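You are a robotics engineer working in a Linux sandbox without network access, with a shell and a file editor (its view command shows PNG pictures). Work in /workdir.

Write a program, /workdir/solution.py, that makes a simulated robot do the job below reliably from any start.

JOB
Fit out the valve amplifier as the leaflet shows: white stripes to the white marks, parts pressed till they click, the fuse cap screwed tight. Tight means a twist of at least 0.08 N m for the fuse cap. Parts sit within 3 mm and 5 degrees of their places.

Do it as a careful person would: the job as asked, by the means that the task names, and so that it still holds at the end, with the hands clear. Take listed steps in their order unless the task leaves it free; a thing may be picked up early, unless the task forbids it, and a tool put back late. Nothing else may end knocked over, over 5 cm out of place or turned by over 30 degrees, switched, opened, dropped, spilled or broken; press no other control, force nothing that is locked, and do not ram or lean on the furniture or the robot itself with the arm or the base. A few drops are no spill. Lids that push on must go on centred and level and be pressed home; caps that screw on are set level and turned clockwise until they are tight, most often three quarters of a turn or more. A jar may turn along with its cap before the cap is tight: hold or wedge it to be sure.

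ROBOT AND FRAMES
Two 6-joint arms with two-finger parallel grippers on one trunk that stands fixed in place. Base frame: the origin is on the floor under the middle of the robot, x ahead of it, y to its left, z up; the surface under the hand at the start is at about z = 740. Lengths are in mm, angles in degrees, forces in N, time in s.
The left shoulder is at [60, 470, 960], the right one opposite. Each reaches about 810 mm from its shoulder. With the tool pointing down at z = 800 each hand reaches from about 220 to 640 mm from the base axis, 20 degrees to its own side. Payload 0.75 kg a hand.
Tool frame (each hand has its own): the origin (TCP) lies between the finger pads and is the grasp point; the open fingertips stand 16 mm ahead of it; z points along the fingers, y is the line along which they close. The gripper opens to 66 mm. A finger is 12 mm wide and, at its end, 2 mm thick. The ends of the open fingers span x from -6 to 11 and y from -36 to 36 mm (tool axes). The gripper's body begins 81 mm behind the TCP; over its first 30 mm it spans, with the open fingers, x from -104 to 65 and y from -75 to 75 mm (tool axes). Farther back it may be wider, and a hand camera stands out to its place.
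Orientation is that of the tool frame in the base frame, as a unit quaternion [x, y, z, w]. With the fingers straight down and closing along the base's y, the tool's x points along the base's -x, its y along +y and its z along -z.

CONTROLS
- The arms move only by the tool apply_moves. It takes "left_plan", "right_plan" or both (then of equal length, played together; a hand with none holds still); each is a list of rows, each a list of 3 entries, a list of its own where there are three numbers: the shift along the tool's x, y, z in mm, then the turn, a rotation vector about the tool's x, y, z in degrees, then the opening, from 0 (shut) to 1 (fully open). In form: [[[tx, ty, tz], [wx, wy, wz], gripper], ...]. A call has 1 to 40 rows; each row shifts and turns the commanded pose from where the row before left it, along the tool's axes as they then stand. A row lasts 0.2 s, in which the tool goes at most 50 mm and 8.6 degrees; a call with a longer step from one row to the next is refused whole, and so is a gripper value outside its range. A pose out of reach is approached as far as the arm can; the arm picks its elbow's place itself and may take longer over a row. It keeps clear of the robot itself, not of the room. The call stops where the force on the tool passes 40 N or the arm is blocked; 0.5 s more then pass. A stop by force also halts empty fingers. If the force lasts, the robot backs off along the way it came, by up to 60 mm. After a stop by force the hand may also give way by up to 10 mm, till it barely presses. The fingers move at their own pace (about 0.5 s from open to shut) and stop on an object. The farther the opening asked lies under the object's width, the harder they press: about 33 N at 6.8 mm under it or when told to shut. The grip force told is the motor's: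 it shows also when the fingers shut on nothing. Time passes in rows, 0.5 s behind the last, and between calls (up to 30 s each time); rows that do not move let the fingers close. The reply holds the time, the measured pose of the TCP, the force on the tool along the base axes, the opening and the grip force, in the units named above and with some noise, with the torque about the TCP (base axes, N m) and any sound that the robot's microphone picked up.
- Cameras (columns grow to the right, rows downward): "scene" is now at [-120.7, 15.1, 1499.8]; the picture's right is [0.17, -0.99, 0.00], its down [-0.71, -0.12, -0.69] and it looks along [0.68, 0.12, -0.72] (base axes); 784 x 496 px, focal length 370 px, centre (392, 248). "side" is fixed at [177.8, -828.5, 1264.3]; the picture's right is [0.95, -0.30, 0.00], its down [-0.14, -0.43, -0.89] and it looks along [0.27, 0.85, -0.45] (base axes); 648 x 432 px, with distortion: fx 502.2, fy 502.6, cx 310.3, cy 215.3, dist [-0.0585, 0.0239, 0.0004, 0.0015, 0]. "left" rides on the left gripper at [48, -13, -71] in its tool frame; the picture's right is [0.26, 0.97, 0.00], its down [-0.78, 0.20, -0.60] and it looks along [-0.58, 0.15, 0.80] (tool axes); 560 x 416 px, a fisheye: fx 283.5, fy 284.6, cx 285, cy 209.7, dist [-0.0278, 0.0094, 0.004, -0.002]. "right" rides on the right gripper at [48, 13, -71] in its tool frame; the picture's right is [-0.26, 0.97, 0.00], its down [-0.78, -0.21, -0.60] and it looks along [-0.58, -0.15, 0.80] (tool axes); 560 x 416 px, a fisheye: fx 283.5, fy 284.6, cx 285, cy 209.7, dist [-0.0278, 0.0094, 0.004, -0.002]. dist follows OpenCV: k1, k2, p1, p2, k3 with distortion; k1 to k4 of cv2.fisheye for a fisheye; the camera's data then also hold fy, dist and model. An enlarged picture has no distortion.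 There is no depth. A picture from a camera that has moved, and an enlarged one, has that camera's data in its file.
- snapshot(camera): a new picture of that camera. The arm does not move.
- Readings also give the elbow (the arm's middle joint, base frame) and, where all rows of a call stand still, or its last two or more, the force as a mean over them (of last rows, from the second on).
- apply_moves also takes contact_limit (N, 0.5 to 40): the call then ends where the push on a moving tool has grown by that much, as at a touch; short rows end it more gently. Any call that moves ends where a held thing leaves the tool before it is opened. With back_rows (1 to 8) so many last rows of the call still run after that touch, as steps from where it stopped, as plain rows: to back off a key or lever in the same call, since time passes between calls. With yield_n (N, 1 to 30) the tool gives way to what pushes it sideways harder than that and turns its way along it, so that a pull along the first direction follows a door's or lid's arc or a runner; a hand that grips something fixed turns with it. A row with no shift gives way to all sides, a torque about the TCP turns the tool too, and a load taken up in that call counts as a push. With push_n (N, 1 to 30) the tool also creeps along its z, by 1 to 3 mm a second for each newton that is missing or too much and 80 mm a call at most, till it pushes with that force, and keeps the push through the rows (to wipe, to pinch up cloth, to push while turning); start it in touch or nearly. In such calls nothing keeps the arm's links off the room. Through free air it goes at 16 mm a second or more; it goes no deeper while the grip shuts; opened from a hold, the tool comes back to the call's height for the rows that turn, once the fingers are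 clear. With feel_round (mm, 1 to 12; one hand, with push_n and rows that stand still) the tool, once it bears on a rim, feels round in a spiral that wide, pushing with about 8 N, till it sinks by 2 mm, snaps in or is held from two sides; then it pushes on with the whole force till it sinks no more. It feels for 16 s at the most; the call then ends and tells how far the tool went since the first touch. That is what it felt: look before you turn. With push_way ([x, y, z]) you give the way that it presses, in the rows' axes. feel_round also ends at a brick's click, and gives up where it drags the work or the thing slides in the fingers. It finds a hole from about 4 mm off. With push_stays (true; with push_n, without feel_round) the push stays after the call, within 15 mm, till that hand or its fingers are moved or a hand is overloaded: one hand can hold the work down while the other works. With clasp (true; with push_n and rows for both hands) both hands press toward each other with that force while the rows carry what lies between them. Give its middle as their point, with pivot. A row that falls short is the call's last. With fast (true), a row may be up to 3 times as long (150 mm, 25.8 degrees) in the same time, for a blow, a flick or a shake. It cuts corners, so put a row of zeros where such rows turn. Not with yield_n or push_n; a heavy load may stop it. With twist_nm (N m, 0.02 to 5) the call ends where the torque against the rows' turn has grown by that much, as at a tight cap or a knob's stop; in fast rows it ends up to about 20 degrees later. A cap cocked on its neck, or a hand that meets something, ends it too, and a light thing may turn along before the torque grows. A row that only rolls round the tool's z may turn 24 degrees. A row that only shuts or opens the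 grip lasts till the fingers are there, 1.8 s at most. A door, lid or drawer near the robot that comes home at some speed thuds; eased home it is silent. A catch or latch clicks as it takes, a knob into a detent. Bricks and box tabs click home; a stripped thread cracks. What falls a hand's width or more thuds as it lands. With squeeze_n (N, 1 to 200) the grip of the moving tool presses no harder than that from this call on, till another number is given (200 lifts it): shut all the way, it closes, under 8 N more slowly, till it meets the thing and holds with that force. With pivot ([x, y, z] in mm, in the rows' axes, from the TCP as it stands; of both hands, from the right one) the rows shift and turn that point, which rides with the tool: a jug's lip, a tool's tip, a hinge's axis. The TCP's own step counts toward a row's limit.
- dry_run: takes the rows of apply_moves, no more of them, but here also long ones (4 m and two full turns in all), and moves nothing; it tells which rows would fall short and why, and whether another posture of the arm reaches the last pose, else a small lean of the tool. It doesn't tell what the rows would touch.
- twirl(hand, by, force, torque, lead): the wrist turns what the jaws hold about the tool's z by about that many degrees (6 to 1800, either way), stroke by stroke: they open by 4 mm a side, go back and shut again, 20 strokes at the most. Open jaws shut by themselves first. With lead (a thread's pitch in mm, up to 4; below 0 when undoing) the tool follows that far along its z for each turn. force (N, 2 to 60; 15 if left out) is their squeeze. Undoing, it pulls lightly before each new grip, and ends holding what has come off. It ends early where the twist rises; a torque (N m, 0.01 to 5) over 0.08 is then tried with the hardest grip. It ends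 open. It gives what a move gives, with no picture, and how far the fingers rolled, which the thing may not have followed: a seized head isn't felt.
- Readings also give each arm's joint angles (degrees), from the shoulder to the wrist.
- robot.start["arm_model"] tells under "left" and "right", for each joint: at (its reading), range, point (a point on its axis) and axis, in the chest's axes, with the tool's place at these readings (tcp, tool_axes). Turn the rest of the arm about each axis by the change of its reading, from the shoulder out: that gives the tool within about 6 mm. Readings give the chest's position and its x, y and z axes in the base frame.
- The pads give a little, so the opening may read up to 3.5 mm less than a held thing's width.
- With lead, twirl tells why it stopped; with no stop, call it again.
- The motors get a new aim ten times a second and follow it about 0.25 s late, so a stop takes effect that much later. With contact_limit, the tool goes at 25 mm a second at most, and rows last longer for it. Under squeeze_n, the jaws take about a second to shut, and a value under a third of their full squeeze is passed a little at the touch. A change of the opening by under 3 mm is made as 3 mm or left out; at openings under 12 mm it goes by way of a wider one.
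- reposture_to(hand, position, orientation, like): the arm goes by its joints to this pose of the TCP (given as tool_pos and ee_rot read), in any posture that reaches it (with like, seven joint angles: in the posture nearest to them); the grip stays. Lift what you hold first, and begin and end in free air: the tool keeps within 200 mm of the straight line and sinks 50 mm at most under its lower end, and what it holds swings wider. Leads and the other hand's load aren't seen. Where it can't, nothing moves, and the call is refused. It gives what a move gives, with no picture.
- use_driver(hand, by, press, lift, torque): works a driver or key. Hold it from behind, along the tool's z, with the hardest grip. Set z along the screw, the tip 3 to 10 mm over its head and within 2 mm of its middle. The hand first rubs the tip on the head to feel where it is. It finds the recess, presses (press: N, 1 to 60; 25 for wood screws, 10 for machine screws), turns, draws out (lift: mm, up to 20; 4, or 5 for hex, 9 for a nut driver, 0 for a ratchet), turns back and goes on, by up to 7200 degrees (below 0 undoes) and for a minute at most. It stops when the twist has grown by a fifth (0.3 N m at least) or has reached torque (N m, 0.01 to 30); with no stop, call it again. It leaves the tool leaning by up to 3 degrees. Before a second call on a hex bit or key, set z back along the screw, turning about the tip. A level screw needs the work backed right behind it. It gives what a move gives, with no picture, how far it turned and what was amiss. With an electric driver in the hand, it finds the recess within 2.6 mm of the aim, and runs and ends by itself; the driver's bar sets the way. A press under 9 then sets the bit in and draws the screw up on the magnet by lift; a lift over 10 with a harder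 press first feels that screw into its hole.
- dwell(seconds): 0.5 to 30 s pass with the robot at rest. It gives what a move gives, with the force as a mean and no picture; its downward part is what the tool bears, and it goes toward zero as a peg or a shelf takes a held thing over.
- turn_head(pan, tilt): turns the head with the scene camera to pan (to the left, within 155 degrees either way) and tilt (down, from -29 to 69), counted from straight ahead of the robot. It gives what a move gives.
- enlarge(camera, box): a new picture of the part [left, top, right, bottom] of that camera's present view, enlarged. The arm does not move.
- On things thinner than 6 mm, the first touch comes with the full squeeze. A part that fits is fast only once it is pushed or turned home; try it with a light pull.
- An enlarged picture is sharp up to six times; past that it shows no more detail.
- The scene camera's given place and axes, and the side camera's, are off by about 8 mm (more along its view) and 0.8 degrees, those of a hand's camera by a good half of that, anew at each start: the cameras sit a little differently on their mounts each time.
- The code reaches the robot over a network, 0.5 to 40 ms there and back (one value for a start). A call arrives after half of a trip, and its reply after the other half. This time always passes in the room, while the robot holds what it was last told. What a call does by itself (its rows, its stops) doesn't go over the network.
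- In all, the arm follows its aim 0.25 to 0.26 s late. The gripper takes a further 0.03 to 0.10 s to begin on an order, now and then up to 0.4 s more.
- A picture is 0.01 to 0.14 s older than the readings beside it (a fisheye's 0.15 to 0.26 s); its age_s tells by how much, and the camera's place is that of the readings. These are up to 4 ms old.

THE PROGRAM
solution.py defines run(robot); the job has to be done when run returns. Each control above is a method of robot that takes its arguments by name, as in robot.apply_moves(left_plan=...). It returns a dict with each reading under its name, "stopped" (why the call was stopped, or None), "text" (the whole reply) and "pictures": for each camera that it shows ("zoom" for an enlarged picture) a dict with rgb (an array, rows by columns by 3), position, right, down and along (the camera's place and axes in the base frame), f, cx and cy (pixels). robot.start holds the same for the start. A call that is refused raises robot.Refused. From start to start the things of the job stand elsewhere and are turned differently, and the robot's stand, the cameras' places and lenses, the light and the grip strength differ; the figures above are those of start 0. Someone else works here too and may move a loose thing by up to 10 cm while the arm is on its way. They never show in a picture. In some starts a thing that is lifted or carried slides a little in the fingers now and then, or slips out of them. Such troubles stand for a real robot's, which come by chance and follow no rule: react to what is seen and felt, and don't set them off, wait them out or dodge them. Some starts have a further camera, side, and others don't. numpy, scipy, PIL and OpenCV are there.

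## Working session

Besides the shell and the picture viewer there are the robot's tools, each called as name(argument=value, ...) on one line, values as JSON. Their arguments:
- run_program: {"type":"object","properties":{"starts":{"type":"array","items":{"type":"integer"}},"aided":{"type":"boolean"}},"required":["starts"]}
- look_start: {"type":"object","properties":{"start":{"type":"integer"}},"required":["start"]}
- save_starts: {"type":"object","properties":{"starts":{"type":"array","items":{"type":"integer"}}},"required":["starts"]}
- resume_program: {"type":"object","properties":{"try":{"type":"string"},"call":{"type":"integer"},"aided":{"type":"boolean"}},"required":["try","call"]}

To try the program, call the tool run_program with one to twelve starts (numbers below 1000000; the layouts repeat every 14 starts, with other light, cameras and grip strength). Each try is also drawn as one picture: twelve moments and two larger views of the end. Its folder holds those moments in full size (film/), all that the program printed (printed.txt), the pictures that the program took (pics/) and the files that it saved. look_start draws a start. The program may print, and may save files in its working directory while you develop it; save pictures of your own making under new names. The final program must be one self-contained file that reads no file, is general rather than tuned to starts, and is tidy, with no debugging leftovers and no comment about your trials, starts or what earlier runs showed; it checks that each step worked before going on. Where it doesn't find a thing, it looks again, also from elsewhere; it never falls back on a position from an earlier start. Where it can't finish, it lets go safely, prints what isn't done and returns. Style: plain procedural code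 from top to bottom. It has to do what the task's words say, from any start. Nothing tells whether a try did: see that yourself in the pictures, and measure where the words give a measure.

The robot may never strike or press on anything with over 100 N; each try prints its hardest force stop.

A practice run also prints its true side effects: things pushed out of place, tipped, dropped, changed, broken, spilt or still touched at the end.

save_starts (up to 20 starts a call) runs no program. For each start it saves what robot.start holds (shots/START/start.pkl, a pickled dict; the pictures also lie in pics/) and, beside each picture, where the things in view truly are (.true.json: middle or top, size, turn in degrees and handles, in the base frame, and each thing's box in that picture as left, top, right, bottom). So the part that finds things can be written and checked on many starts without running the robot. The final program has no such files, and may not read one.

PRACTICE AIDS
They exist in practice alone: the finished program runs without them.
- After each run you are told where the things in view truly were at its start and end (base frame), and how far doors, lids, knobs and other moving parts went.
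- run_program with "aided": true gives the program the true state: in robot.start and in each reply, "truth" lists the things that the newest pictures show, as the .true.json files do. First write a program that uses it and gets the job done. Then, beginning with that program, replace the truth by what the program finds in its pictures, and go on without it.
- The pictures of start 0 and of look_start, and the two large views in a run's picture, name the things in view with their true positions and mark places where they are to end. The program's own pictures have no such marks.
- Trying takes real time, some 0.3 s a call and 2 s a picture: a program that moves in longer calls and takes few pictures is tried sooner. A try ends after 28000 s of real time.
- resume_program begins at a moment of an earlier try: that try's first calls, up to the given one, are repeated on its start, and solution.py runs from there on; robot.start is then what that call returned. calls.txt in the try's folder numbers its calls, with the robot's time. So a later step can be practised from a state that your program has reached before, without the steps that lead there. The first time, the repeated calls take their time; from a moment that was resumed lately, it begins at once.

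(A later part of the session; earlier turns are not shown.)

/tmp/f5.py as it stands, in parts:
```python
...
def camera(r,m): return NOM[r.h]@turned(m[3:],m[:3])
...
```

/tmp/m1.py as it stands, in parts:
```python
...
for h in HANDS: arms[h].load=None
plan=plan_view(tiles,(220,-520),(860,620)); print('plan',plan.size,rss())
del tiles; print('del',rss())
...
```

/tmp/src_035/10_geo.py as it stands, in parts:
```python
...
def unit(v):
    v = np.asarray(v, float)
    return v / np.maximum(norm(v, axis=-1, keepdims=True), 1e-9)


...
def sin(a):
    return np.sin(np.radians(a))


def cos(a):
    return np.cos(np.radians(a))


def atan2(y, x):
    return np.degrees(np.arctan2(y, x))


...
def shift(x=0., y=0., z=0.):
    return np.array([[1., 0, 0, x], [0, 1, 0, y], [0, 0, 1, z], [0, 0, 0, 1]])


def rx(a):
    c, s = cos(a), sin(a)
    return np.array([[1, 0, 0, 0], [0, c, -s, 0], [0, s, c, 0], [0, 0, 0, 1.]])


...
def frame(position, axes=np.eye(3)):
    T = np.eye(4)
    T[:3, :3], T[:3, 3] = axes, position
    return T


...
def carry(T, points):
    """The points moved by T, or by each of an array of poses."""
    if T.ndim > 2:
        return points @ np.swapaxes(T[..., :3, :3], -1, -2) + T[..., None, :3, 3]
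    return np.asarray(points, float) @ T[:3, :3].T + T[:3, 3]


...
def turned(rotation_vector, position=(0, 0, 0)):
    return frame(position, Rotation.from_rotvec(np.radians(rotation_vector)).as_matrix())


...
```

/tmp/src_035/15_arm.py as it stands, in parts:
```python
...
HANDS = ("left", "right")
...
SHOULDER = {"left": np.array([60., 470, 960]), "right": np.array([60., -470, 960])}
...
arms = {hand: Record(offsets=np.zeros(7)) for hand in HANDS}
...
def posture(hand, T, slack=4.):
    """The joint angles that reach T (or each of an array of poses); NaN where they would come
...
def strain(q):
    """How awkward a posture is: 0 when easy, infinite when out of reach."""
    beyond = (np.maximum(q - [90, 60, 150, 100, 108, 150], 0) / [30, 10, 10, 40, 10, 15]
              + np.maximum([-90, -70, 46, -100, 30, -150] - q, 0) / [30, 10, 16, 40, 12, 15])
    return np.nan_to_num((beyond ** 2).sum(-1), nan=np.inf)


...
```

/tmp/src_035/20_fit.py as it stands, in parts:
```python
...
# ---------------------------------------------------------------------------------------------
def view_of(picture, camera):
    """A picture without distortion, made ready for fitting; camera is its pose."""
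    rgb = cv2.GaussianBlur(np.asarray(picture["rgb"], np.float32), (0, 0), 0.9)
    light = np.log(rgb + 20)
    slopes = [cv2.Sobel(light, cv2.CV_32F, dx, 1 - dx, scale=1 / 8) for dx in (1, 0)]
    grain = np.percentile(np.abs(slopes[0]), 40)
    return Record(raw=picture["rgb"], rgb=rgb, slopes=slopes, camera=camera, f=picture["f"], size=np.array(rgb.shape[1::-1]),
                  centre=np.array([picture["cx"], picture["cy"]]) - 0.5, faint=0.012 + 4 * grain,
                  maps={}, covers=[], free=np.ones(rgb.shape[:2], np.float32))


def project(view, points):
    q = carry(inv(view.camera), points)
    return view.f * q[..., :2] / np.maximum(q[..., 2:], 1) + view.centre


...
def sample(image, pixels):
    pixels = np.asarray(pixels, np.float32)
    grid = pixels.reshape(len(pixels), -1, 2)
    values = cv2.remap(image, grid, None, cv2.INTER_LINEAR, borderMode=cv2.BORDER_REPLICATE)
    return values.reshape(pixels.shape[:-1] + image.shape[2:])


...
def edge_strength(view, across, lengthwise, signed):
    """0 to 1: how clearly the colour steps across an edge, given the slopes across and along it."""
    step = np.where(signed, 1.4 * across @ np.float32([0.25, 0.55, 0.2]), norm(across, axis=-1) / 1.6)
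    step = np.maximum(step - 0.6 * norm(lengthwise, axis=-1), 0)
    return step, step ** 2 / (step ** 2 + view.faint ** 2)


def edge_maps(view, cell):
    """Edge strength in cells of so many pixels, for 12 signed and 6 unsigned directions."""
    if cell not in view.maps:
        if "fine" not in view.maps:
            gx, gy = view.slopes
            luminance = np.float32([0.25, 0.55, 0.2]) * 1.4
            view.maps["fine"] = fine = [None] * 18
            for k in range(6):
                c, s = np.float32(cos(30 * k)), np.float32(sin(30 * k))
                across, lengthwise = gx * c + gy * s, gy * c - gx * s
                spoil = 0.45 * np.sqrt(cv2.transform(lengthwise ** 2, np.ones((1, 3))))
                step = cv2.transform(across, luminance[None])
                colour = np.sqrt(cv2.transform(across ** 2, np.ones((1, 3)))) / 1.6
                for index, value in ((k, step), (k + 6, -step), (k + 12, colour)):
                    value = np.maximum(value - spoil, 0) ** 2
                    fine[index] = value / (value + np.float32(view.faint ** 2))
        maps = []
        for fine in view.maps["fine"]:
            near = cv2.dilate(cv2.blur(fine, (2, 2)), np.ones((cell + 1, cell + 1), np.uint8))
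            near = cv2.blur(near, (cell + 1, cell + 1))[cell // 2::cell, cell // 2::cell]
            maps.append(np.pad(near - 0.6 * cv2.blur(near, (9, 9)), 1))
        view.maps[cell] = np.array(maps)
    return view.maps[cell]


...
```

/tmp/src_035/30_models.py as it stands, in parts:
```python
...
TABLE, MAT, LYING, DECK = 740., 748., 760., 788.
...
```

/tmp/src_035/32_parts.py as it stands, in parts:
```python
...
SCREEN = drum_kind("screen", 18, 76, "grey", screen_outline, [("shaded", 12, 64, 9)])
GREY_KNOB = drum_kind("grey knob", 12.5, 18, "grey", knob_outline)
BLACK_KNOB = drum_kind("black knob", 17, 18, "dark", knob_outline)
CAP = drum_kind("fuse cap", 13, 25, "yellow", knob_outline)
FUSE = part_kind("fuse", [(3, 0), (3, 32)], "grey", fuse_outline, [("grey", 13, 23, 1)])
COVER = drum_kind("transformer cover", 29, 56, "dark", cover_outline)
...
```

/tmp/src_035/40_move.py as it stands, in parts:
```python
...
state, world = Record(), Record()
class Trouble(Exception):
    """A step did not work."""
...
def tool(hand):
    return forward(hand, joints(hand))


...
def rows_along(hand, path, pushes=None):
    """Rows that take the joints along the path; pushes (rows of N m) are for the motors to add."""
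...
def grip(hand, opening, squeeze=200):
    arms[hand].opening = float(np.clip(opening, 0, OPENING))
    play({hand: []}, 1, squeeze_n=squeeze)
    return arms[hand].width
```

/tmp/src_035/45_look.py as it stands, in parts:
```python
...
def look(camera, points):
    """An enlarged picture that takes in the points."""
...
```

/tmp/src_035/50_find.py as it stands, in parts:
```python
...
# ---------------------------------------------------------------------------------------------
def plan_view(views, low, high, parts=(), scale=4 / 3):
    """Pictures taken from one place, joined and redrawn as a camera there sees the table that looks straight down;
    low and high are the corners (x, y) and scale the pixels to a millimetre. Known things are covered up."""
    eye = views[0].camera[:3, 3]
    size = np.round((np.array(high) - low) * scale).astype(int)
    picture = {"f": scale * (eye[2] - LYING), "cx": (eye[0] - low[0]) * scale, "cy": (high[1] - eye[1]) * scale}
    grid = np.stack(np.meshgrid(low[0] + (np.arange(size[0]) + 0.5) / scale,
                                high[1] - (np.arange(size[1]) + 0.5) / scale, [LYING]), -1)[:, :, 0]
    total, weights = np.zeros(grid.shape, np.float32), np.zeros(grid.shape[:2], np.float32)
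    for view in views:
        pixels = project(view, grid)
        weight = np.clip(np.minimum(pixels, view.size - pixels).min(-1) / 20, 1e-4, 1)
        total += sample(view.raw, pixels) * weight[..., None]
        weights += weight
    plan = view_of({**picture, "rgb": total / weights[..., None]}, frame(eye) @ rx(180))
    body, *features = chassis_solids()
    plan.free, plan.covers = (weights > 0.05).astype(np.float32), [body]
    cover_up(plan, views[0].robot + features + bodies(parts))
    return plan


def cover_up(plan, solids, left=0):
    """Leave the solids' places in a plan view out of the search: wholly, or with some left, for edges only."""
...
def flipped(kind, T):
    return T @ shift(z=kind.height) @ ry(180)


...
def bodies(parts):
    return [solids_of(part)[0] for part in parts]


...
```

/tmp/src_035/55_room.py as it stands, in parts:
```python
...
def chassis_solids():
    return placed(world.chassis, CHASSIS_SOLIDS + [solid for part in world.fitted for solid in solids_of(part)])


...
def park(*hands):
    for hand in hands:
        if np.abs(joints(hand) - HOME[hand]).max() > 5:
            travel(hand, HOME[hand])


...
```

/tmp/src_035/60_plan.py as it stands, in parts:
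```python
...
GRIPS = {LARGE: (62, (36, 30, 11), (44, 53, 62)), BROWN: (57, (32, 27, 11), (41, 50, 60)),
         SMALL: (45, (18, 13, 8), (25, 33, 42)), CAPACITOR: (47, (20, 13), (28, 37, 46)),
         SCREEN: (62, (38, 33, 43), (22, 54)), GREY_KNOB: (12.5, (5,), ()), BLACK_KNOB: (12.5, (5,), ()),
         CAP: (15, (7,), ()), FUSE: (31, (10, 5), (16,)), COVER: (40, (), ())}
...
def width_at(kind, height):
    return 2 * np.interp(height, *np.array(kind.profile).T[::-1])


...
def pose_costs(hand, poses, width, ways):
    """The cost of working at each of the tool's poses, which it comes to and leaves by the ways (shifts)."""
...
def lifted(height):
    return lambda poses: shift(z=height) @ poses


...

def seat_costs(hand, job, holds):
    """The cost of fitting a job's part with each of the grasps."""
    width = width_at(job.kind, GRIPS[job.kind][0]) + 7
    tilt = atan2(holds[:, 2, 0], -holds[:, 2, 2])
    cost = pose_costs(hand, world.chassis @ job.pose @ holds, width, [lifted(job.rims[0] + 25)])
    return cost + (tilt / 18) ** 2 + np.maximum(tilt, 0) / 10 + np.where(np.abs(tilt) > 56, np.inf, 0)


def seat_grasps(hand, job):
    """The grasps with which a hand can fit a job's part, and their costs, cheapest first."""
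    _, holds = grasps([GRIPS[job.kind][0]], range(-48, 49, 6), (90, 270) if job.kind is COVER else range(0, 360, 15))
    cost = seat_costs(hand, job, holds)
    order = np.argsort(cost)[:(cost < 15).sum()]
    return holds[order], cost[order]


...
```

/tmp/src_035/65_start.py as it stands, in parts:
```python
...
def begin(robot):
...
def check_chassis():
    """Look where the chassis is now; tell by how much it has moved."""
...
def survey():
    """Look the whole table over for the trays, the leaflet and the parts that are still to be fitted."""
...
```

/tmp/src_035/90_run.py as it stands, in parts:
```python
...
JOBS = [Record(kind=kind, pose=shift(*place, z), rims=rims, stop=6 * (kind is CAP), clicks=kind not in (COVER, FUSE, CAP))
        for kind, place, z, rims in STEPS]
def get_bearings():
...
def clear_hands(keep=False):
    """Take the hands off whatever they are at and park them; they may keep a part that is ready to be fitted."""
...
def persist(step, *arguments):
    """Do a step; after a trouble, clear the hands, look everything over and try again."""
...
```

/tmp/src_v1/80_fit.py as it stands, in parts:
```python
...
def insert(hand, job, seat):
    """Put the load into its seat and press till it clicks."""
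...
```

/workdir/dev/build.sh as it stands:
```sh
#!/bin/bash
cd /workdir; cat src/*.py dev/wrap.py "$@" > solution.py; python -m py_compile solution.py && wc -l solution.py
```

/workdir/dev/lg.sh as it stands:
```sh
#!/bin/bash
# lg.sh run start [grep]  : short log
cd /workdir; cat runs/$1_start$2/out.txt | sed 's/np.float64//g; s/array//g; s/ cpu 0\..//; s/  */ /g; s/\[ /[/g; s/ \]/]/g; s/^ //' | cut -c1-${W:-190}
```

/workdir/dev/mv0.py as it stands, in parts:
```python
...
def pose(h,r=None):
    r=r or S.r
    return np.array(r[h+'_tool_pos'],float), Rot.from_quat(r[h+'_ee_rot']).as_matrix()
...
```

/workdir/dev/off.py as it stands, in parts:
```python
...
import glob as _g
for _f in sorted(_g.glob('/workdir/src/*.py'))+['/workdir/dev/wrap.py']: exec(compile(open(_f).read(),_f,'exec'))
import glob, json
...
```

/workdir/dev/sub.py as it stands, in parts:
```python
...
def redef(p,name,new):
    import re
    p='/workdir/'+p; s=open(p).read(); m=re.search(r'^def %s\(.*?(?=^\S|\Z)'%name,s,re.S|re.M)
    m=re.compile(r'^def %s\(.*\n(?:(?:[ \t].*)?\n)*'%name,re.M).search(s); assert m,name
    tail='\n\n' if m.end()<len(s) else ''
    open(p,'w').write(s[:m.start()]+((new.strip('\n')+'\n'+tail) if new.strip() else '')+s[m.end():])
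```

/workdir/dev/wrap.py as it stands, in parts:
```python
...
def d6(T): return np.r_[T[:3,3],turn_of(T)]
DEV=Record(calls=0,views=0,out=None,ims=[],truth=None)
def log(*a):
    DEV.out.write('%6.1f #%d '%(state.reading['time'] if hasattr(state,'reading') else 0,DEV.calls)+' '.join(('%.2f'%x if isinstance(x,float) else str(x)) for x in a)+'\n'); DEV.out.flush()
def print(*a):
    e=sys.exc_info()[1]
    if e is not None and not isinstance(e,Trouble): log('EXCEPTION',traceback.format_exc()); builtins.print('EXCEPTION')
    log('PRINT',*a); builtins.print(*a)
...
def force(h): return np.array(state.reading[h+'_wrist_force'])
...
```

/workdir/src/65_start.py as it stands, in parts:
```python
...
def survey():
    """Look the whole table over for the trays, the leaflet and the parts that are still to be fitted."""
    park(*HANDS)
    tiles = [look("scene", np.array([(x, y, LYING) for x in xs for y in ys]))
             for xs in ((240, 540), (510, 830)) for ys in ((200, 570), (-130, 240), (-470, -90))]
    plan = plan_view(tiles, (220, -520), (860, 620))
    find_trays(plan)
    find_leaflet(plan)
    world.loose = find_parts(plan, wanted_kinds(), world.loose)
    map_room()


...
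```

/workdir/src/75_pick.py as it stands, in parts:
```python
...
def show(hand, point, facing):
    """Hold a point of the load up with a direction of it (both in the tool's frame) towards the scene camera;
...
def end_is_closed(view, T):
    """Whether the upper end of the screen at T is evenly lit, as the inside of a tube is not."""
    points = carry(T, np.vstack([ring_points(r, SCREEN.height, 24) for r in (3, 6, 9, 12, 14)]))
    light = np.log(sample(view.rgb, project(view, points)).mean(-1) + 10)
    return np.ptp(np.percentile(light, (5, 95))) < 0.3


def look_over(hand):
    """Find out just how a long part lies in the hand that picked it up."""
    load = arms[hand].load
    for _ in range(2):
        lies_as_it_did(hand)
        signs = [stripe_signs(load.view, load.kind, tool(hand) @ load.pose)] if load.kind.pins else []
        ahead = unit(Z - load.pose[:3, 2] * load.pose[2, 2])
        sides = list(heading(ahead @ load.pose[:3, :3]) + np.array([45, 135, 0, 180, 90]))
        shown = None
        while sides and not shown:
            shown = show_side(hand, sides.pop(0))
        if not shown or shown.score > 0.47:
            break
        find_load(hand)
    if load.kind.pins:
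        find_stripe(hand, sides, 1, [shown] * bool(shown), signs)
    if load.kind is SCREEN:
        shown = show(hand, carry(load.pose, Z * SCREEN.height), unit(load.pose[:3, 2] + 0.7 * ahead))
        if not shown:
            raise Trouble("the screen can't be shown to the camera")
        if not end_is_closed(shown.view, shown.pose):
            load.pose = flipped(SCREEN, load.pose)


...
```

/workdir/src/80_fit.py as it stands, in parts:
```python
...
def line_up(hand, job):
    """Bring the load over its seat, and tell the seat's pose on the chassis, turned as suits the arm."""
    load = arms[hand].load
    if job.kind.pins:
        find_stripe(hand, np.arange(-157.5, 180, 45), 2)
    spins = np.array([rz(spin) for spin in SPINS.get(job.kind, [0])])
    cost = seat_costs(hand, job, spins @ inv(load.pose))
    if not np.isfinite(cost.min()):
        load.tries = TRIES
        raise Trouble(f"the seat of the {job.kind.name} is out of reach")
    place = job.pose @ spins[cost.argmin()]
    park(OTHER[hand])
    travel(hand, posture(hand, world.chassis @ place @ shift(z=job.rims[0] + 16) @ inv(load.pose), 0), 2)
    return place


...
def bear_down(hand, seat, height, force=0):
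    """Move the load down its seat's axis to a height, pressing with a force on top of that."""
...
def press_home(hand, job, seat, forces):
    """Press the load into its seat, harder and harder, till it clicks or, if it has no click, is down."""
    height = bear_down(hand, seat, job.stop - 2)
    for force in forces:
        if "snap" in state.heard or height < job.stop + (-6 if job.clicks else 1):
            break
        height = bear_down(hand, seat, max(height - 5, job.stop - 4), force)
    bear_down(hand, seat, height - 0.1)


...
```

```bash
cd /workdir; export OMP_NUM_THREADS=1 OPENBLAS_NUM_THREADS=1; cat > /tmp/e.py <<'E'
import sys; sys.path.insert(0,'/workdir/dev'); from sub import *
redef('src/20_fit.py','edge_maps','''def fine_edges(view):
    """Edge strength (0 to 255) at each pixel, for 12 signed and 6 unsigned directions."""
    gx, gy = view.slopes
    xx, xy, yy = (np.einsum("ijk,ijk->ij", a, b) for a, b in ((gx, gx), (gx, gy), (gy, gy)))
    light_x, light_y, layers = gx @ LUMINANCE, gy @ LUMINANCE, [None] * 18
    for k in range(6):
        c, s = np.float32(cos(30 * k)), np.float32(sin(30 * k))
        across = np.abs(c * c * xx + 2 * c * s * xy + s * s * yy)
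        spoil, step = 0.45 * np.sqrt(np.abs(xx + yy - across)), c * light_x + s * light_y
        for index, value in ((k, step), (k + 6, -step), (k + 12, np.sqrt(across) / 1.6)):
            value = np.maximum(value - spoil, 0) ** 2
            layers[index] = cv2.convertScaleAbs(cv2.blur(value / (value + np.float32(view.faint ** 2)), (2, 2)), alpha=255)
    return layers


def edge_maps(view, cell):
    """Edge strength (0 to 1) in cells of so many pixels, for each of the directions."""
    if "fine" not in view.maps:
        view.maps["fine"] = fine_edges(view)
    if cell not in view.maps:
        maps = []
        for fine in view.maps["fine"]:
            near = cv2.blur(cv2.dilate(fine, np.ones((cell + 1, cell + 1), np.uint8)), (cell + 1, cell + 1))
            near = near[cell // 2::cell, cell // 2::cell] / np.float32(255)
            maps.append(np.pad(near - 0.6 * cv2.blur(near, (9, 9)), 1))
        view.maps[cell] = np.array(maps)
    return view.maps[cell]
''')
sub('src/20_fit.py','''1.4 * across @ np.float32([0.25, 0.55, 0.2])''','''across @ LUMINANCE''')
sub('src/20_fit.py','''def view_of(picture, camera):''','''LUMINANCE = np.float32([0.35, 0.77, 0.28])


def view_of(picture, camera):''')
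sub('src/20_fit.py','''np.percentile(np.abs(slopes[0]), 40)''','''np.percentile(np.abs(slopes[0][::2, ::2]), 40)''')
redef('src/50_find.py','plan_view','''def plan_view(views, low, high, parts=(), scale=4 / 3):
    """Pictures taken from one place, joined and redrawn as a camera there sees the table that looks straight down;
    low and high are the corners (x, y) and scale the pixels to a millimetre. Known things are covered up."""
    width, height = np.round((np.array(high) - low) * scale).astype(int)
    xs, ys = low[0] + (np.arange(width) + 0.5) / scale, high[1] - (np.arange(height) + 0.5) / scale
    total, weights = np.zeros((height, width, 3), np.float32), np.zeros((height, width), np.float32)
    for view in views:
        for rows in np.array_split(np.arange(height), 12):
            pixels = project(view, np.stack(np.meshgrid(xs, ys[rows], [LYING]), -1)[:, :, 0])
            weight = np.clip(np.minimum(pixels, view.size - pixels).min(-1) / 20, 1e-4, 1)
            total[rows] += sample(view.raw, pixels) * weight[..., None]
            weights[rows] += weight
    total /= weights[..., None]
    eye = view.camera[:3, 3]
    plan = view_of({"rgb": total, "f": scale * (eye[2] - LYING), "cx": (eye[0] - low[0]) * scale,
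                    "cy": (high[1] - eye[1]) * scale}, frame(eye) @ rx(180))
    body, *features = chassis_solids()
    plan.free, plan.covers = (weights > 0.05).astype(np.float32), [body]
    cover_up(plan, view.robot + features + bodies(parts))
    return plan
''')
sub('src/65_start.py','''    tiles = [look("scene", np.array([(x, y, LYING) for x in xs for y in ys]))
             for xs in ((240, 540), (510, 830)) for ys in ((200, 570), (-130, 240), (-470, -90))]
''','''    tiles = (look("scene", np.array([(x, y, LYING) for x in xs for y in ys]))
             for xs in ((240, 540), (510, 830)) for ys in ((200, 570), (-130, 240), (-470, -90)))
''')
redef('src/60_plan.py','seat_costs','''def seat_costs(hand, job, holds):
    """The cost of fitting a job's part with each of the grasps; some reach should be left for corrections."""
    seat, tilt = world.chassis @ job.pose, atan2(holds[:, 2, 0], -holds[:, 2, 2])
    over, farther = lifted(job.rims[0] + 25), shift(*12 * unit((seat[:3, 3] - SHOULDER[hand]) * [1, 1, 0]))
    cost = pose_costs(hand, seat @ holds, width_at(job.kind, GRIPS[job.kind][0]) + 7, [over])
    cost += np.minimum(strain(posture(hand, farther @ over(seat @ holds))), 6)
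    return cost + (tilt / 18) ** 2 + np.maximum(tilt, 0) / 10 + np.where(np.abs(tilt) > 56, np.inf, 0)
''')
sub('src/60_plan.py','''[:(cost < 15).sum()]''','''[:(cost < 18).sum()]''')
sub('src/80_fit.py','''    bear_down(hand, seat, height - 0.1)
''','''    bear_down(hand, seat, height - 0.5, 5 * job.clicks)
''')
sub('src/75_pick.py','''    if load.kind is SCREEN:
        shown = show(hand, carry(load.pose, Z * SCREEN.height), unit(load.pose[:3, 2] + 0.7 * ahead))
        if not shown:
            raise Trouble("the screen can't be shown to the camera")
        if not end_is_closed(shown.view, shown.pose):
            load.pose = flipped(SCREEN, load.pose)
''','''    if load.kind is SCREEN:
        find_closed_end(hand, ahead)
''')
sub('src/75_pick.py','''def look_over(hand):''','''def find_closed_end(hand, ahead):
    """Show the scene camera either end of the held screen, from the side that is ahead of the fingers."""
    load = arms[hand].load
    for slant in (0.7, 0.7, 0.3, 0.3):
        shown = show(hand, carry(load.pose, Z * SCREEN.height), unit(load.pose[:3, 2] + slant * ahead))
        if not shown or not end_is_closed(shown.view, shown.pose):
            load.pose = flipped(SCREEN, load.pose)
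        if shown:
            return
    raise Trouble("the screen can't be shown to the camera")


def look_over(hand):''')
E
python /tmp/e.py; python /tmp/m1.py; sed -i "s/in('<listcomp>','survey')/in('<listcomp>','<genexpr>','survey')/" /tmp/s1.py; W=200 sh dev/lg.sh 035 149 | sed -n '/JOB 8 /,/JOB 9/p' | grep -vE "chassis_fit|CHECKP|PRINT" | cut -d' ' -f2- | head -12
```

```text
loaded rss 97 hwm 97
tiles [784 496] rss 224 hwm 224
plan [ 853 1520] rss 295 hwm 311
del rss 286 hwm 295
trays rss 331 hwm 356
leaf rss 331 hwm 331
parts rss 335 hwm 335 10.337083457
trans/s80(551,-364) capac/l78(599,-186) capac/l64(673,-286) fuse /s86(639,-384) black/s78(503,-283) brown/l51(788,446) large/l49(634,431) large/l40(528,299) scree/l62(447,413) scree/l45(330,275) small/l61(755,403) small/l51(558,378) grey /s79(466,-338) grey /s77(422,-109) fuse/s87(554,-208)
colours 44
fine 22
3 9
4 5
del rss 194 hwm 335
map rss 194 hwm 194
transformer cover rss 194 hwm 194
capacitor rss 208 hwm 208
small valve rss 208 hwm 208
black knob rss 208 hwm 208
#480 ======== JOB 8 screen
#480 make_room [] cpu 1.0
#483 look_closely v144 screen lying 54/51l 53/50l moved [-1. -1. -2.] 2
#487 close_on ['left', (36.0)] (True, 32.5)
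#488 pick_up [] ('screen', 'left', 'z38 t100 turn-90', 'cost 0.1', False, ([295.3, 213.9, 756.3]), 'q', ([47.2, 19.7, 122.2, -7.1, 44.6, -34.3])) cpu 2.3
#489 fit v145 left load_seen score 0.61 sup 47 moved [-0.8 -0.4 0.5 -0.6 -1.9 -0.]
#489 lies_as_it_did ['left'] (True, (0.61), 'z37 t98 turn-90')
#491 fit v146 scene show score 0.19 sup 18 moved [-3.3 -2.2 -6.8 -0.3 -0.8 0.]
#492 fit v147 scene find_load score 0.22 sup 20 moved [-12.8 -4.3 -0.5 -1.4 6.9 0.4]
#492 fit v147 scene find_load score 0.20 sup 19 moved [-15.3 -1.2 -4. -1.3 8.4 0.3]
#492 fit v147 scene find_load score 0.15 sup 14 moved [2.7 0.9 0.4 0. -0.1 -0.]
#492 fit v147 scene find_load score 0.16 sup 15 moved [9.8 0.7 -5.1 -1.3 0.2 0.]
```

```bash
cd /workdir; export OMP_NUM_THREADS=1; W=200 sh dev/lg.sh 035 149 | sed -n '/JOB 8 /,/JOB 9/p' | grep -vE "chassis_fit|CHECKP|PRINT|scene find_load" | cut -d' ' -f2- | sed -n 8,40p; python dev/sv.py 035:149:145,146 raw 035:149:147,148,149,150 w=400 c=3
```

```text
#491 fit v146 scene show score 0.19 sup 18 moved [-3.3 -2.2 -6.8 -0.3 -0.8 0.]
#492 find_load ['left'] z44 t135 turn-90 cpu 2.6
#493 fit v148 left load_seen score 0.69 sup 51 moved [5.1 1.1 0.6 1.8 -2. 0.1]
#493 lies_as_it_did ['left'] (True, (0.69), 'z43 t133 turn-90')
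#495 fit v149 scene show score 0.87 sup 70 moved [-3.7 2.9 0.9 0.2 1.8 0.]
#495 TROUBLE the screen can't be shown to the camera in ['persist', 'fit_part', 'fit_part', 'take', 'pass_on', 'look_over']
#502 set_down ['left'] [446. 287.9 765.1]
#504 fit v150 scene check_chassis score 0.90 sup 417 moved [0.1 -0.1 -0. -0. 0. -0.1]
#504 check_chassis [] ((0.4), ([398.3, 27.4, 788. , 0. , 0. , 178.5]))
#510 survey 10s 7 of 7 black k/s83(475,-243) large v/l66(532,289) large v/l66(681,414) screen/l77(447,288) screen/l73(309,395) grey kn/s79(362,-280) grey kn/s78(468,-139)
#510 ======== JOB 8 screen
#510 make_room [] cpu 1.0
#512 look_closely v157 screen lying 58/54l 58/54l moved [-2. -0. -2.] 179
#517 close_on ['left', (36.0)] (True, 32.6)
#518 pick_up [] ('screen', 'left', 'z38 t-90 turn-93', 'cost 0.2', False, ([287.6, 468.6, 755.2]), 'q', ([8.7, 7.4, 141.8, 2.2, 33.4, -68.4])) cpu 2.1
#519 fit v158 left load_seen score 0.64 sup 59 moved [2.1 -0.3 2.6 0.1 -0.9 -0.1]
#519 lies_as_it_did ['left'] (True, (0.64), 'z36 t-91 turn-93')
#521 fit v159 scene show score 0.87 sup 78 moved [3.6 -4.7 -1.2 -0.2 0.2 0.]
#523 fit v160 scene show score 0.77 sup 58 moved [2. 0.2 -5.7 0.1 0.4 0.]
#523 end_is_closed [] (np.True_, (0.043593955039978205))
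#523 plan_handover ['left'] ('z62 t-36 turn0', 'cost 4.9', ([421.3, 42.9, 1013.5])) cpu 1.6
#525 fit v161 left load_seen score 0.70 sup 55 moved [-0.1 0.3 -1.5 0.2 1.1 0.]
#525 lies_as_it_did ['left'] (True, (0.7), 'z38 t-90 turn-93')
#527 fit v162 right hand_over score 0.76 sup 62 moved [0.1 -0.6 -2.8 -0.1 -0.3 -0.]
#532 close_on ['right', (36.0)] (True, 34.3)
#536 line_up ['right'] ('z62 t-36 turn0', 'q', ([53.2, 50.4, 39.7, -16.7, 57.3, 29.3]))
#539 fit v164 right load_seen score 0.71 sup 92 moved [-0.6 -0.4 1.9 1.3 0.3 -0.]
#539 LOAD views 2 foot [-1.3 -0.1 87.7] lean [-0.7 -0.7] change [-0.6 -0.4 1.9 1.3 0.3 -0.]
#545 bear_down ['right', 65.5, 0] (([1.8, -2.1, 63.2, -0.3, 0.1, 0.1]), 'F', ([1.8, 2.8, 3.6]), 'w', 34.3)
#545 sinks_past ['right', 69] True
#548 fit v167 right load_seen score 0.69 sup 88 moved [-0.1 -0.6 -0.4 -1.7 0.3 -0.]
#548 LOAD views 2 foot [-1.6 -2.9 63.] lean [1.7 0.7] change [-0.1 -0.6 -0.4 -1.7 0.3 -0.]
#551 fit v170 right load_seen score 0.70 sup 89 moved [-0.1 -0.6 -0.4 -1.7 0.3 -0.]
```

View /workdir/view/a.png

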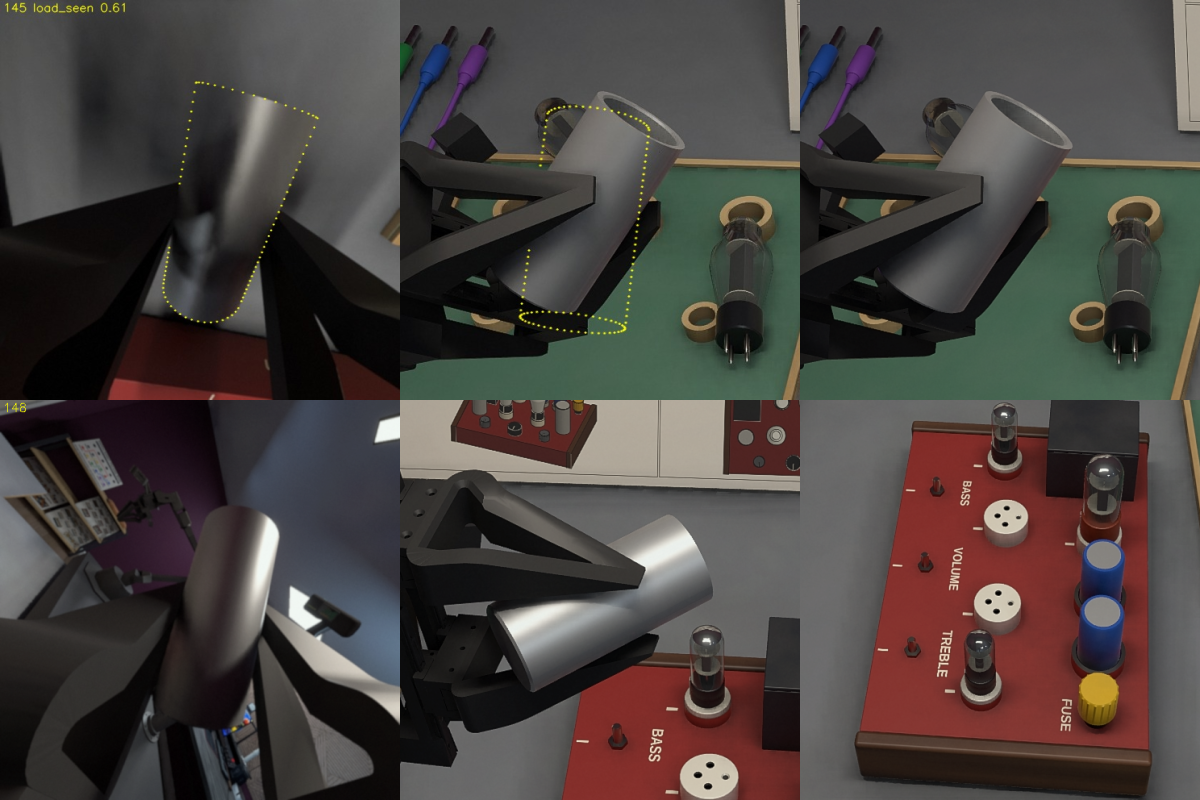

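```bash
cd /workdir; grep -h "look_closely.*capacitor" runs/03[45]_start*/out.txt | awk '{print $6,$7,$8,$9}' | tr '\n' ';'; echo; echo; for k in "small valve" "large valve" "brown-based"; do grep -h "look_closely.*$k" runs/03[45]_start*/out.txt | sed 's/.*\(lying\|standing\|inverted\) //; s/moved.*//' | tr '\n' ';'; echo; echo; done; grep -h "end_is_closed" runs/03[145]_start*/out.txt | sed 's/.*float64(//; s/).*//' | awk '{printf "%.2f\n",$1}' | sort -n | tr '\n' ' '
```

```text
lying 90/82l 59/55l moved;lying 83/70l 56/44l moved;lying 90/84l 57/54l moved;lying 90/87l 59/57l moved;lying 78/65l 51/40l moved;lying 80/60l 53/40l moved;lying 82/80l 53/52l moved;lying 77/63l 51/42l moved;lying 75/69l 52/49l moved;lying 5/0l 4/0l moved;lying 80/79l 54/54l moved;lying 87/85l 55/53l moved;lying 84/78l 54/51l moved;lying 84/68l 50/45l moved;lying 77/67l 53/45l moved;lying 81/79l 52/51l moved;lying 83/75l 54/49l moved;lying 80/75l 53/50l moved;lying 78/77l 53/52l moved;lying 81/70l 53/46l moved;lying 77/70l 45/34l moved;lying 81/66l 54/44l moved;lying 83/68l 56/47l moved;

62/59l 39/23l ;58/48l 40/30l ;63/50l 45/27l ;64/61l 42/20l ;61/55l 43/30l ;57/56l 35/17l ;60/53l 43/30l ;75/72l 47/20l ;61/61l 40/23l ;66/66l 49/27l ;58/47l 44/33l ;59/57l 34/25l ;65/60l 47/23l ;56/56l 35/19l ;67/63l 37/31l ;58/52l 40/29l ;71/66l 51/16l ;72/65l 35/27l ;49/45l 39/21l ;54/48l 48/23l ;66/64l 50/20l ;69/60l 65/28l ;66/55l 35/22l ;62/62l 47/33l ;58/48l 52/22l ;54/45l 45/23l ;73/71l 47/20l ;67/67l 37/23l ;48/41l 40/15l ;59/59l 45/26l ;

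58/57l 23/19l ;54/53l 23/18l ;56/47l 29/19l ;54/52l 29/21l ;61/59l 36/28l ;70/69l 18/9l ;58/53l 26/19l ;62/62l 22/15l ;55/55l 24/12l ;55/55l 22/13l ;64/64l 24/11l ;52/52l 28/14l ;57/55l 23/17l ;55/55l 18/14l ;53/49l 26/20l ;56/55l 29/18l ;59/45l 26/13l ;47/47l 24/19l ;66/56l 23/21l ;56/50l 24/14l ;62/60l 24/10l ;56/41l 27/6l ;71/68l 27/15l ;69/57l 35/17l ;51/51l 19/9l ;48/48l 21/16l ;

34/30l 30/6l ;53/33l 39/11l ;53/33l 39/10l ;49/31l 39/11l ;63/59l 33/5l ;38/6l 29/4l ;73/64l 50/8l ;72/56l 48/11l ;74/42s ;70/68l 45/11l ;71/67l 43/9l ;63/62l 44/11l ;74/73l 46/10l ;58/44l 37/10l ;68/61l 39/10l ;70/58l 39/11l ;62/61l 35/8l ;

0.03 0.04 0.04 0.04 0.04 0.04 0.05 0.05 0.05 0.05 0.05 0.05 0.05 0.05 0.05 0.06 0.06 0.13 0.78 0.79 0.83 0.87 0.91 0.91 0.94 0.94 0.96 0.97 1.06 1.07 1.11 1.33 1.36 1.43 1.43 1.46 
```

```bash
cd /workdir; for f in runs/0[23]*_start*/out.txt; do awk -v f=$f '/=== JOB/{j=$6" "$7" "$8} /TROUBLE.*(held thing|slipped|shifted|not to be seen in)/{s=$0; sub(/.* in \[/,"",s); r=$0; sub(/.*stopped in /,"",r); print substr(f,6,12),j,substr(r,1,7),s}' $f; done | sed "s/'//g" | cut -c1-170
```

```text
020_start13/ fuse cap  row 11  run, run, persist, tighten, play]
020_start13/ fuse cap  row 9 ( run, run, persist, tighten, play]
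020_start13/ fuse cap  row 3 ( run, run, persist, tighten, play]
020_start13/ fuse cap  row 1 ( run, run, persist, tighten, play]
020_start13/ fuse cap  row 9 ( run, run, persist, tighten, play]
020_start13/ fuse cap  row 2 ( run, run, persist, tighten, play]
020_start2/o fuse cap  row 11  run, run, persist, tighten, play]
020_start2/o fuse cap  row 2 ( run, run, persist, tighten, play]
020_start2/o fuse cap  row 10  run, run, persist, tighten, play]
020_start2/o fuse cap  row 10  run, run, persist, tighten, play]
020_start2/o fuse cap  row 8 ( run, run, persist, tighten, play]
020_start2/o fuse cap  row 1 ( run, run, persist, tighten, play]
020_start8/o fuse cap  row 8 ( run, run, persist, tighten, play]
020_start8/o fuse cap  row 6 ( run, run, persist, tighten, play]
020_start8/o fuse cap  row 3 ( run, run, persist, tighten, play]
020_start8/o fuse cap  row 8 ( run, run, persist, tighten, play]
020_start8/o fuse cap  row 8 ( run, run, persist, tighten, play]
020_start9/o fuse cap  row 11  run, run, persist, tighten, play]
020_start9/o fuse cap  row 9 ( run, run, persist, tighten, play]
020_start9/o fuse cap  row 4 ( run, run, persist, tighten, play]
020_start9/o fuse cap  row 11  run, run, persist, tighten, play]
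020_start9/o fuse cap  row 11  run, run, persist, tighten, play]
020_start9/o fuse cap  row 11  run, run, persist, tighten, play]
022_start13/ capacitor   row 5 ( take_long, hand_over, travel, follow, play, play]
024_start28/ transformer cover   176.7  fit_part, fit_part, take_short, pick_up, check_hold]
024_start30/ capacitor    877.3  fit_part, fit_part, take_long, loose, search]
024_start30/ capacitor    940.7  fit_part, fit_part, take_long, loose, search]
024_start30/ capacitor   1006.2  fit_part, fit_part, take_long, loose, search]
024_start37/ fuse    290.7  fit_part, fit_part, take_short, loose, search]
024_start37/ fuse    347.4  fit_part, fit_part, take_short, loose, search]
024_start37/ fuse    402.5  fit_part, fit_part, take_short, loose, search]
024_start37/ fuse    457.4  fit_part, fit_part, take_short, loose, search]
024_start37/ fuse    512.5  fit_part, fit_part, take_short, loose, search]
024_start37/ fuse    567.2  fit_part, fit_part, take_short, loose, search]
024_start37/ fuse    621.8  fit_part, fit_part, take_short, loose, search]
030_start34/ fuse    357.4  fit_part, fit_part, take_short, loose, search]
031_start46/ fuse    321.1  fit_part, fit_part, take_short, loose, search]
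031_start46/ fuse    399.1  fit_part, fit_part, take_short, loose, search]
031_start46/ fuse    462.9  fit_part, fit_part, take_short, loose, search]
031_start46/ fuse    527.4  fit_part, fit_part, take_short, loose, search]
031_start49/ transformer cover  row 7 ( pick_up, straight, follow, play, play]
031_start49/ capacitor   row 7 ( take_long, hand_over, travel, follow, play, play]
031_start53/ grey knob  1480.3  fit_part, fit_part, take_short, loose, search]
031_start53/ grey knob  1576.7  fit_part, fit_part, take_short, loose, search]
035_start149 transformer cover  row 5 ( line_up, travel, follow, play, play]
035_start151 large valve  row 7 ( show_side, show, travel, follow, play, play]
035_start153 small valve  row 7 ( pick_up, straight, follow, play, play]
```

```bash
cd /workdir; export OMP_NUM_THREADS=1; W=200 sh dev/lg.sh 035 149 | sed -n '/JOB 0 /,/JOB 1 /p' | grep -vE "chassis_fit|CHECKP|PRINT" | cut -d' ' -f1- | head -14;  W=200 sh dev/lg.sh 035 151 | sed -n '/JOB 11 /,/JOB 12 /p' | grep -E "pick_up|survey|look_cl|TEXT" | cut -c1-200;  W=200 sh dev/lg.sh 035 153 | sed -n '/JOB 5 /,/JOB 6 /p' | grep -E "pick_up|survey|look_cl|TEXT|close_on" | cut -c1-300; ls runs/035_start149/survey*; python - <<'E'
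import cv2,glob,numpy as np
f=sorted(glob.glob('/workdir/runs/035_start149/survey*'))
a=[cv2.imread(x) for x in f[1:3]]; cv2.imwrite('/workdir/view/a.png',cv2.resize(np.vstack(a),None,fx=.7,fy=.7,interpolation=cv2.INTER_AREA))
E
```

```text
151.8 #76 ======== JOB 0 transformer cover
151.8 #76 make_room [] 
180.3 #78 look_closely v31 transformer cover standing 93/93s moved [-0. 1. 0.] 0
185.5 #81 close_on ['right', (58.0)] (True, 57.3)
187.4 #82 pick_up [] ('transformer cover', 'right', 'z40 t-18 turn-0', 'cost 1.5', True, ([537.1, -332.3, 747.4]), 'q', ([10.8, 31.2, 93.7, 18.6, 44.3, -57.6]))
187.4 #83 TEXT apply_moves stopped in row 5 (right hand): the held thing left the tool; the commanded pose is now the measured one stopped in row 5 (right hand): the held thing left the tool; the comm
190.2 #84 TROUBLE a move was stopped (stopped in row 5 (right hand): the held thing left the tool; the commanded pose is now the measured one) in ['line_up', 'travel', 'follow', 'play', 'play']
195.5 #88 fit v32 scene check_chassis score 0.89 sup 573 moved [-0.1 0. -0. 0. -0. 0.]
195.5 #88 check_chassis [] ((0.1), ([398.3, 27.2, 788. , 0. , 0. , 178.6]))
195.5 #94 survey 18s 15 of 15 transfo/s85(554,-314) capacit/l80(637,-156) capacit/l61(719,-374) fuse ca/s86(582,-211) black k/s83(475,-243) brown-b/l48(591,354) large v/l67(694,417) large v/l66(534,28
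195.5 #94 ======== JOB 0 transformer cover
195.5 #94 make_room [] 
220.9 #96 look_closely v39 transformer cover standing 90/90s moved [-1. 1. 2.] 0
229.1 #102 close_on ['right', (58.0)] (True, 57.3)
1348.9 #743 look_closely v244 large valve lying 71/68l 27/15l moved [-1. -1. -0.] 0
1355.9 #747 pick_up [] ('large valve', 'left', 'z36 t-80 turn123', 'cost 5.8', False, ([746.4, 292.7, 764.3]), 'q', ([9.8, 65.1, 36.4, 27.3, 56.6, -153.7])) cpu 1.2
1355.9 #749 TEXT apply_moves stopped in row 7 (left hand): the held thing left the tool; the commanded pose is now the measured one stopped in row 7 (left hand): the held thing left the tool; the comm
1365.4 #760 survey 5s 4 of 4 black k/s60(470,-261) large v/l48(768,228) grey kn/s82(332,-264) grey kn/s81(365,-144)
1378.8 #762 look_closely v253 large valve lying 69/57l 35/17l moved [3. -1. -1.] 2
1388.6 #769 pick_up [] ('large valve', 'left', 'z63 t-80 turn135', 'cost 26.5', False, ([771.7, 227.2, 753.2]), 'q', ([21. , 64.7, 44.3, 18.6, 28.3, -117.8]))
1436.7 #803 TEXT apply_moves None heard: snap
533.0 #287 look_closely v84 small valve lying 54/45l 45/23l moved [2. -0. -1.] 1
539.9 #292 close_on ['left', (20.4)] (True, 19.6)
539.9 #293 TEXT apply_moves stopped in row 7 (left hand): the held thing left the tool; the commanded pose is now the measured one stopped in row 7 (left hand): the held thing left the tool; the comma
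543.0 #294 TROUBLE a move was stopped (stopped in row 7 (left hand): the held thing left the tool; the commanded pose is now the measured one) in ['pick_up', 'straight', 'follow', 'play', 'play']
549.3 #304 survey 14s 10 of 10 black k/s85(458,-328) brown-b/l49(575,423) large v/l67(538,530) large v/l59(545,344) screen/l81(436,379) screen/l79(374,395) small v/l64(712,169) small v/l56(730,317) gr
574.9 #306 look_closely v92 small valve lying 73/71l 47/20l moved [0. -0. -2.] 1
581.0 #310 close_on ['left', (20.4)] (True, 19.6)
582.8 #311 pick_up [] ('small valve', 'left', 'z21 t-50 turn90', 'cost 11.4', False, ([713.4, 168.6, 749.1]), 'q', ([31.1, 63. , 48.4, -34.2, 35.7, -128.5])) cpu 1.9
610.1 #323 look_closely v96 small valve lying 67/67l 37/23l moved [-0. 0. 1.] 1
616.3 #327 close_on ['left', (20.4)] (True, 19.6)
618.0 #328 pick_up [] ('small valve', 'left', 'z18 t-90 turn-34', 'cost 0.5', False, ([436.6, 296.3, 757.7]), 'q', ([23.8, 29.7, 100.7, -0.7, 48.5, 23.7])) cpu 2.0
646.8 #343 close_on ['right', (20.4)] (True, 18.5)
679.8 #367 TEXT apply_moves None heard: snap
runs/035_start149/survey0044.jpg
runs/035_start149/survey0076.jpg
runs/035_start149/survey0094.jpg
runs/035_start149/survey0510.jpg
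```

View /workdir/view/a.png

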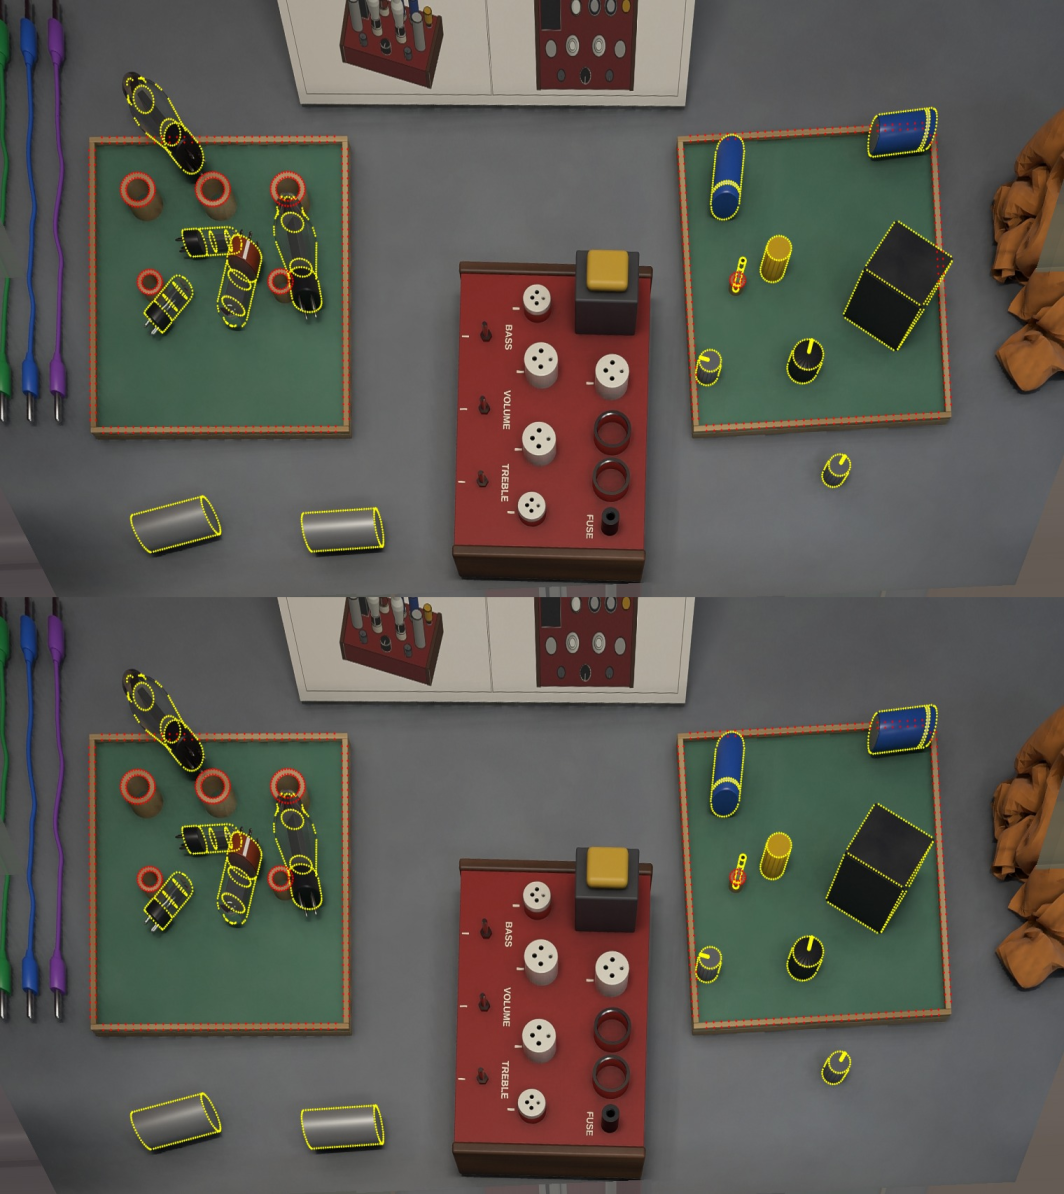

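```bash
cd /workdir; cat > dev/drop.py <<'E'
# scenario: the first pick of some parts ends in a drop
def drop_run(jobs,kinds):
    todo=list(kinds); inner=pick_up
    def dropping(parts,choose):
        o=inner(parts,choose); k=o.part.kind
        if k in todo and getattr(DEV,'job',None) is not None and DEV.job.kind is k:
            todo.remove(k); h=o.hand; r=np.random.default_rng(int(abs(o.part.pose[0,3])*1000)); T=tool(h); n=r.integers(2,5)
            way=unit(unit((SHOULDER[h]-T[:3,3])*[1,1,0])+[0,r.normal()*.5,0]); spin=unit(r.normal(size=3))*4
            path=posture(h,np.array([shift(*(way*8+14*Z)*i)@T@turned(spin*i) for i in range(1,n+4)]),0)
            if not np.isnan(path).any():
                rows=rows_along(h,path[:n]); arms[h].opening=min(arms[h].width+10,66); rows+=rows_along(h,path[n:]); play({h:rows},3)
            else: grip(h,arms[h].width+10)
            grip(h,0); park(h)
            tr=state.robot.snapshot(camera='scene').get('truth'); tr=tr if isinstance(tr,list) else tr['things']
            log('DROPPED',k.name,n,[(np.round(t['centre']).tolist(),round(t['yaw']),round(t['tilt'])) for t in tr if t['name'].endswith(k.name)])
            raise Trouble('dropped on purpose')
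        return o
    globals()['pick_up']=dropping
    @session
    def run(robot):
        begin(robot); get_bearings(); persist(draw_up,30)
        for j in jobs:
            try: limited(fit_part,JOBS[j])
            except Trouble:
                log('FAILED',JOBS[j].kind.name)
                try: clear_hands()
                except Trouble: pass
        clear_hands()
    return run
def limited(step,*arguments):
    for attempt in range(4):
        try:
            if attempt: clear_hands(keep=True); check_chassis(); survey()
            return step(*arguments)
        except Exception as trouble: print(f"Trouble: {trouble}.")
    raise Trouble('failed')
run=drop_run([0,1,2,12,13],[COVER,FUSE,CAP,BLACK_KNOB,GREY_KNOB])
E
cat >> dev/tr.py <<'E'
_drag_play=play
def play(plans,*a,**k):
    f=sys._getframe(1)
    if f.f_code.co_name=='drag': log('  drag pulls',f.f_locals['pulls'][:,:2].ravel(),'F',force('left'),force('right'),[arms[h].width for h in HANDS],d6(world.chassis)[[0,1,5]])
    return _drag_play(plans,*a,**k)
E
sh dev/build.sh dev/tr.py dev/drop.py
```

```text
2865 solution.py
```

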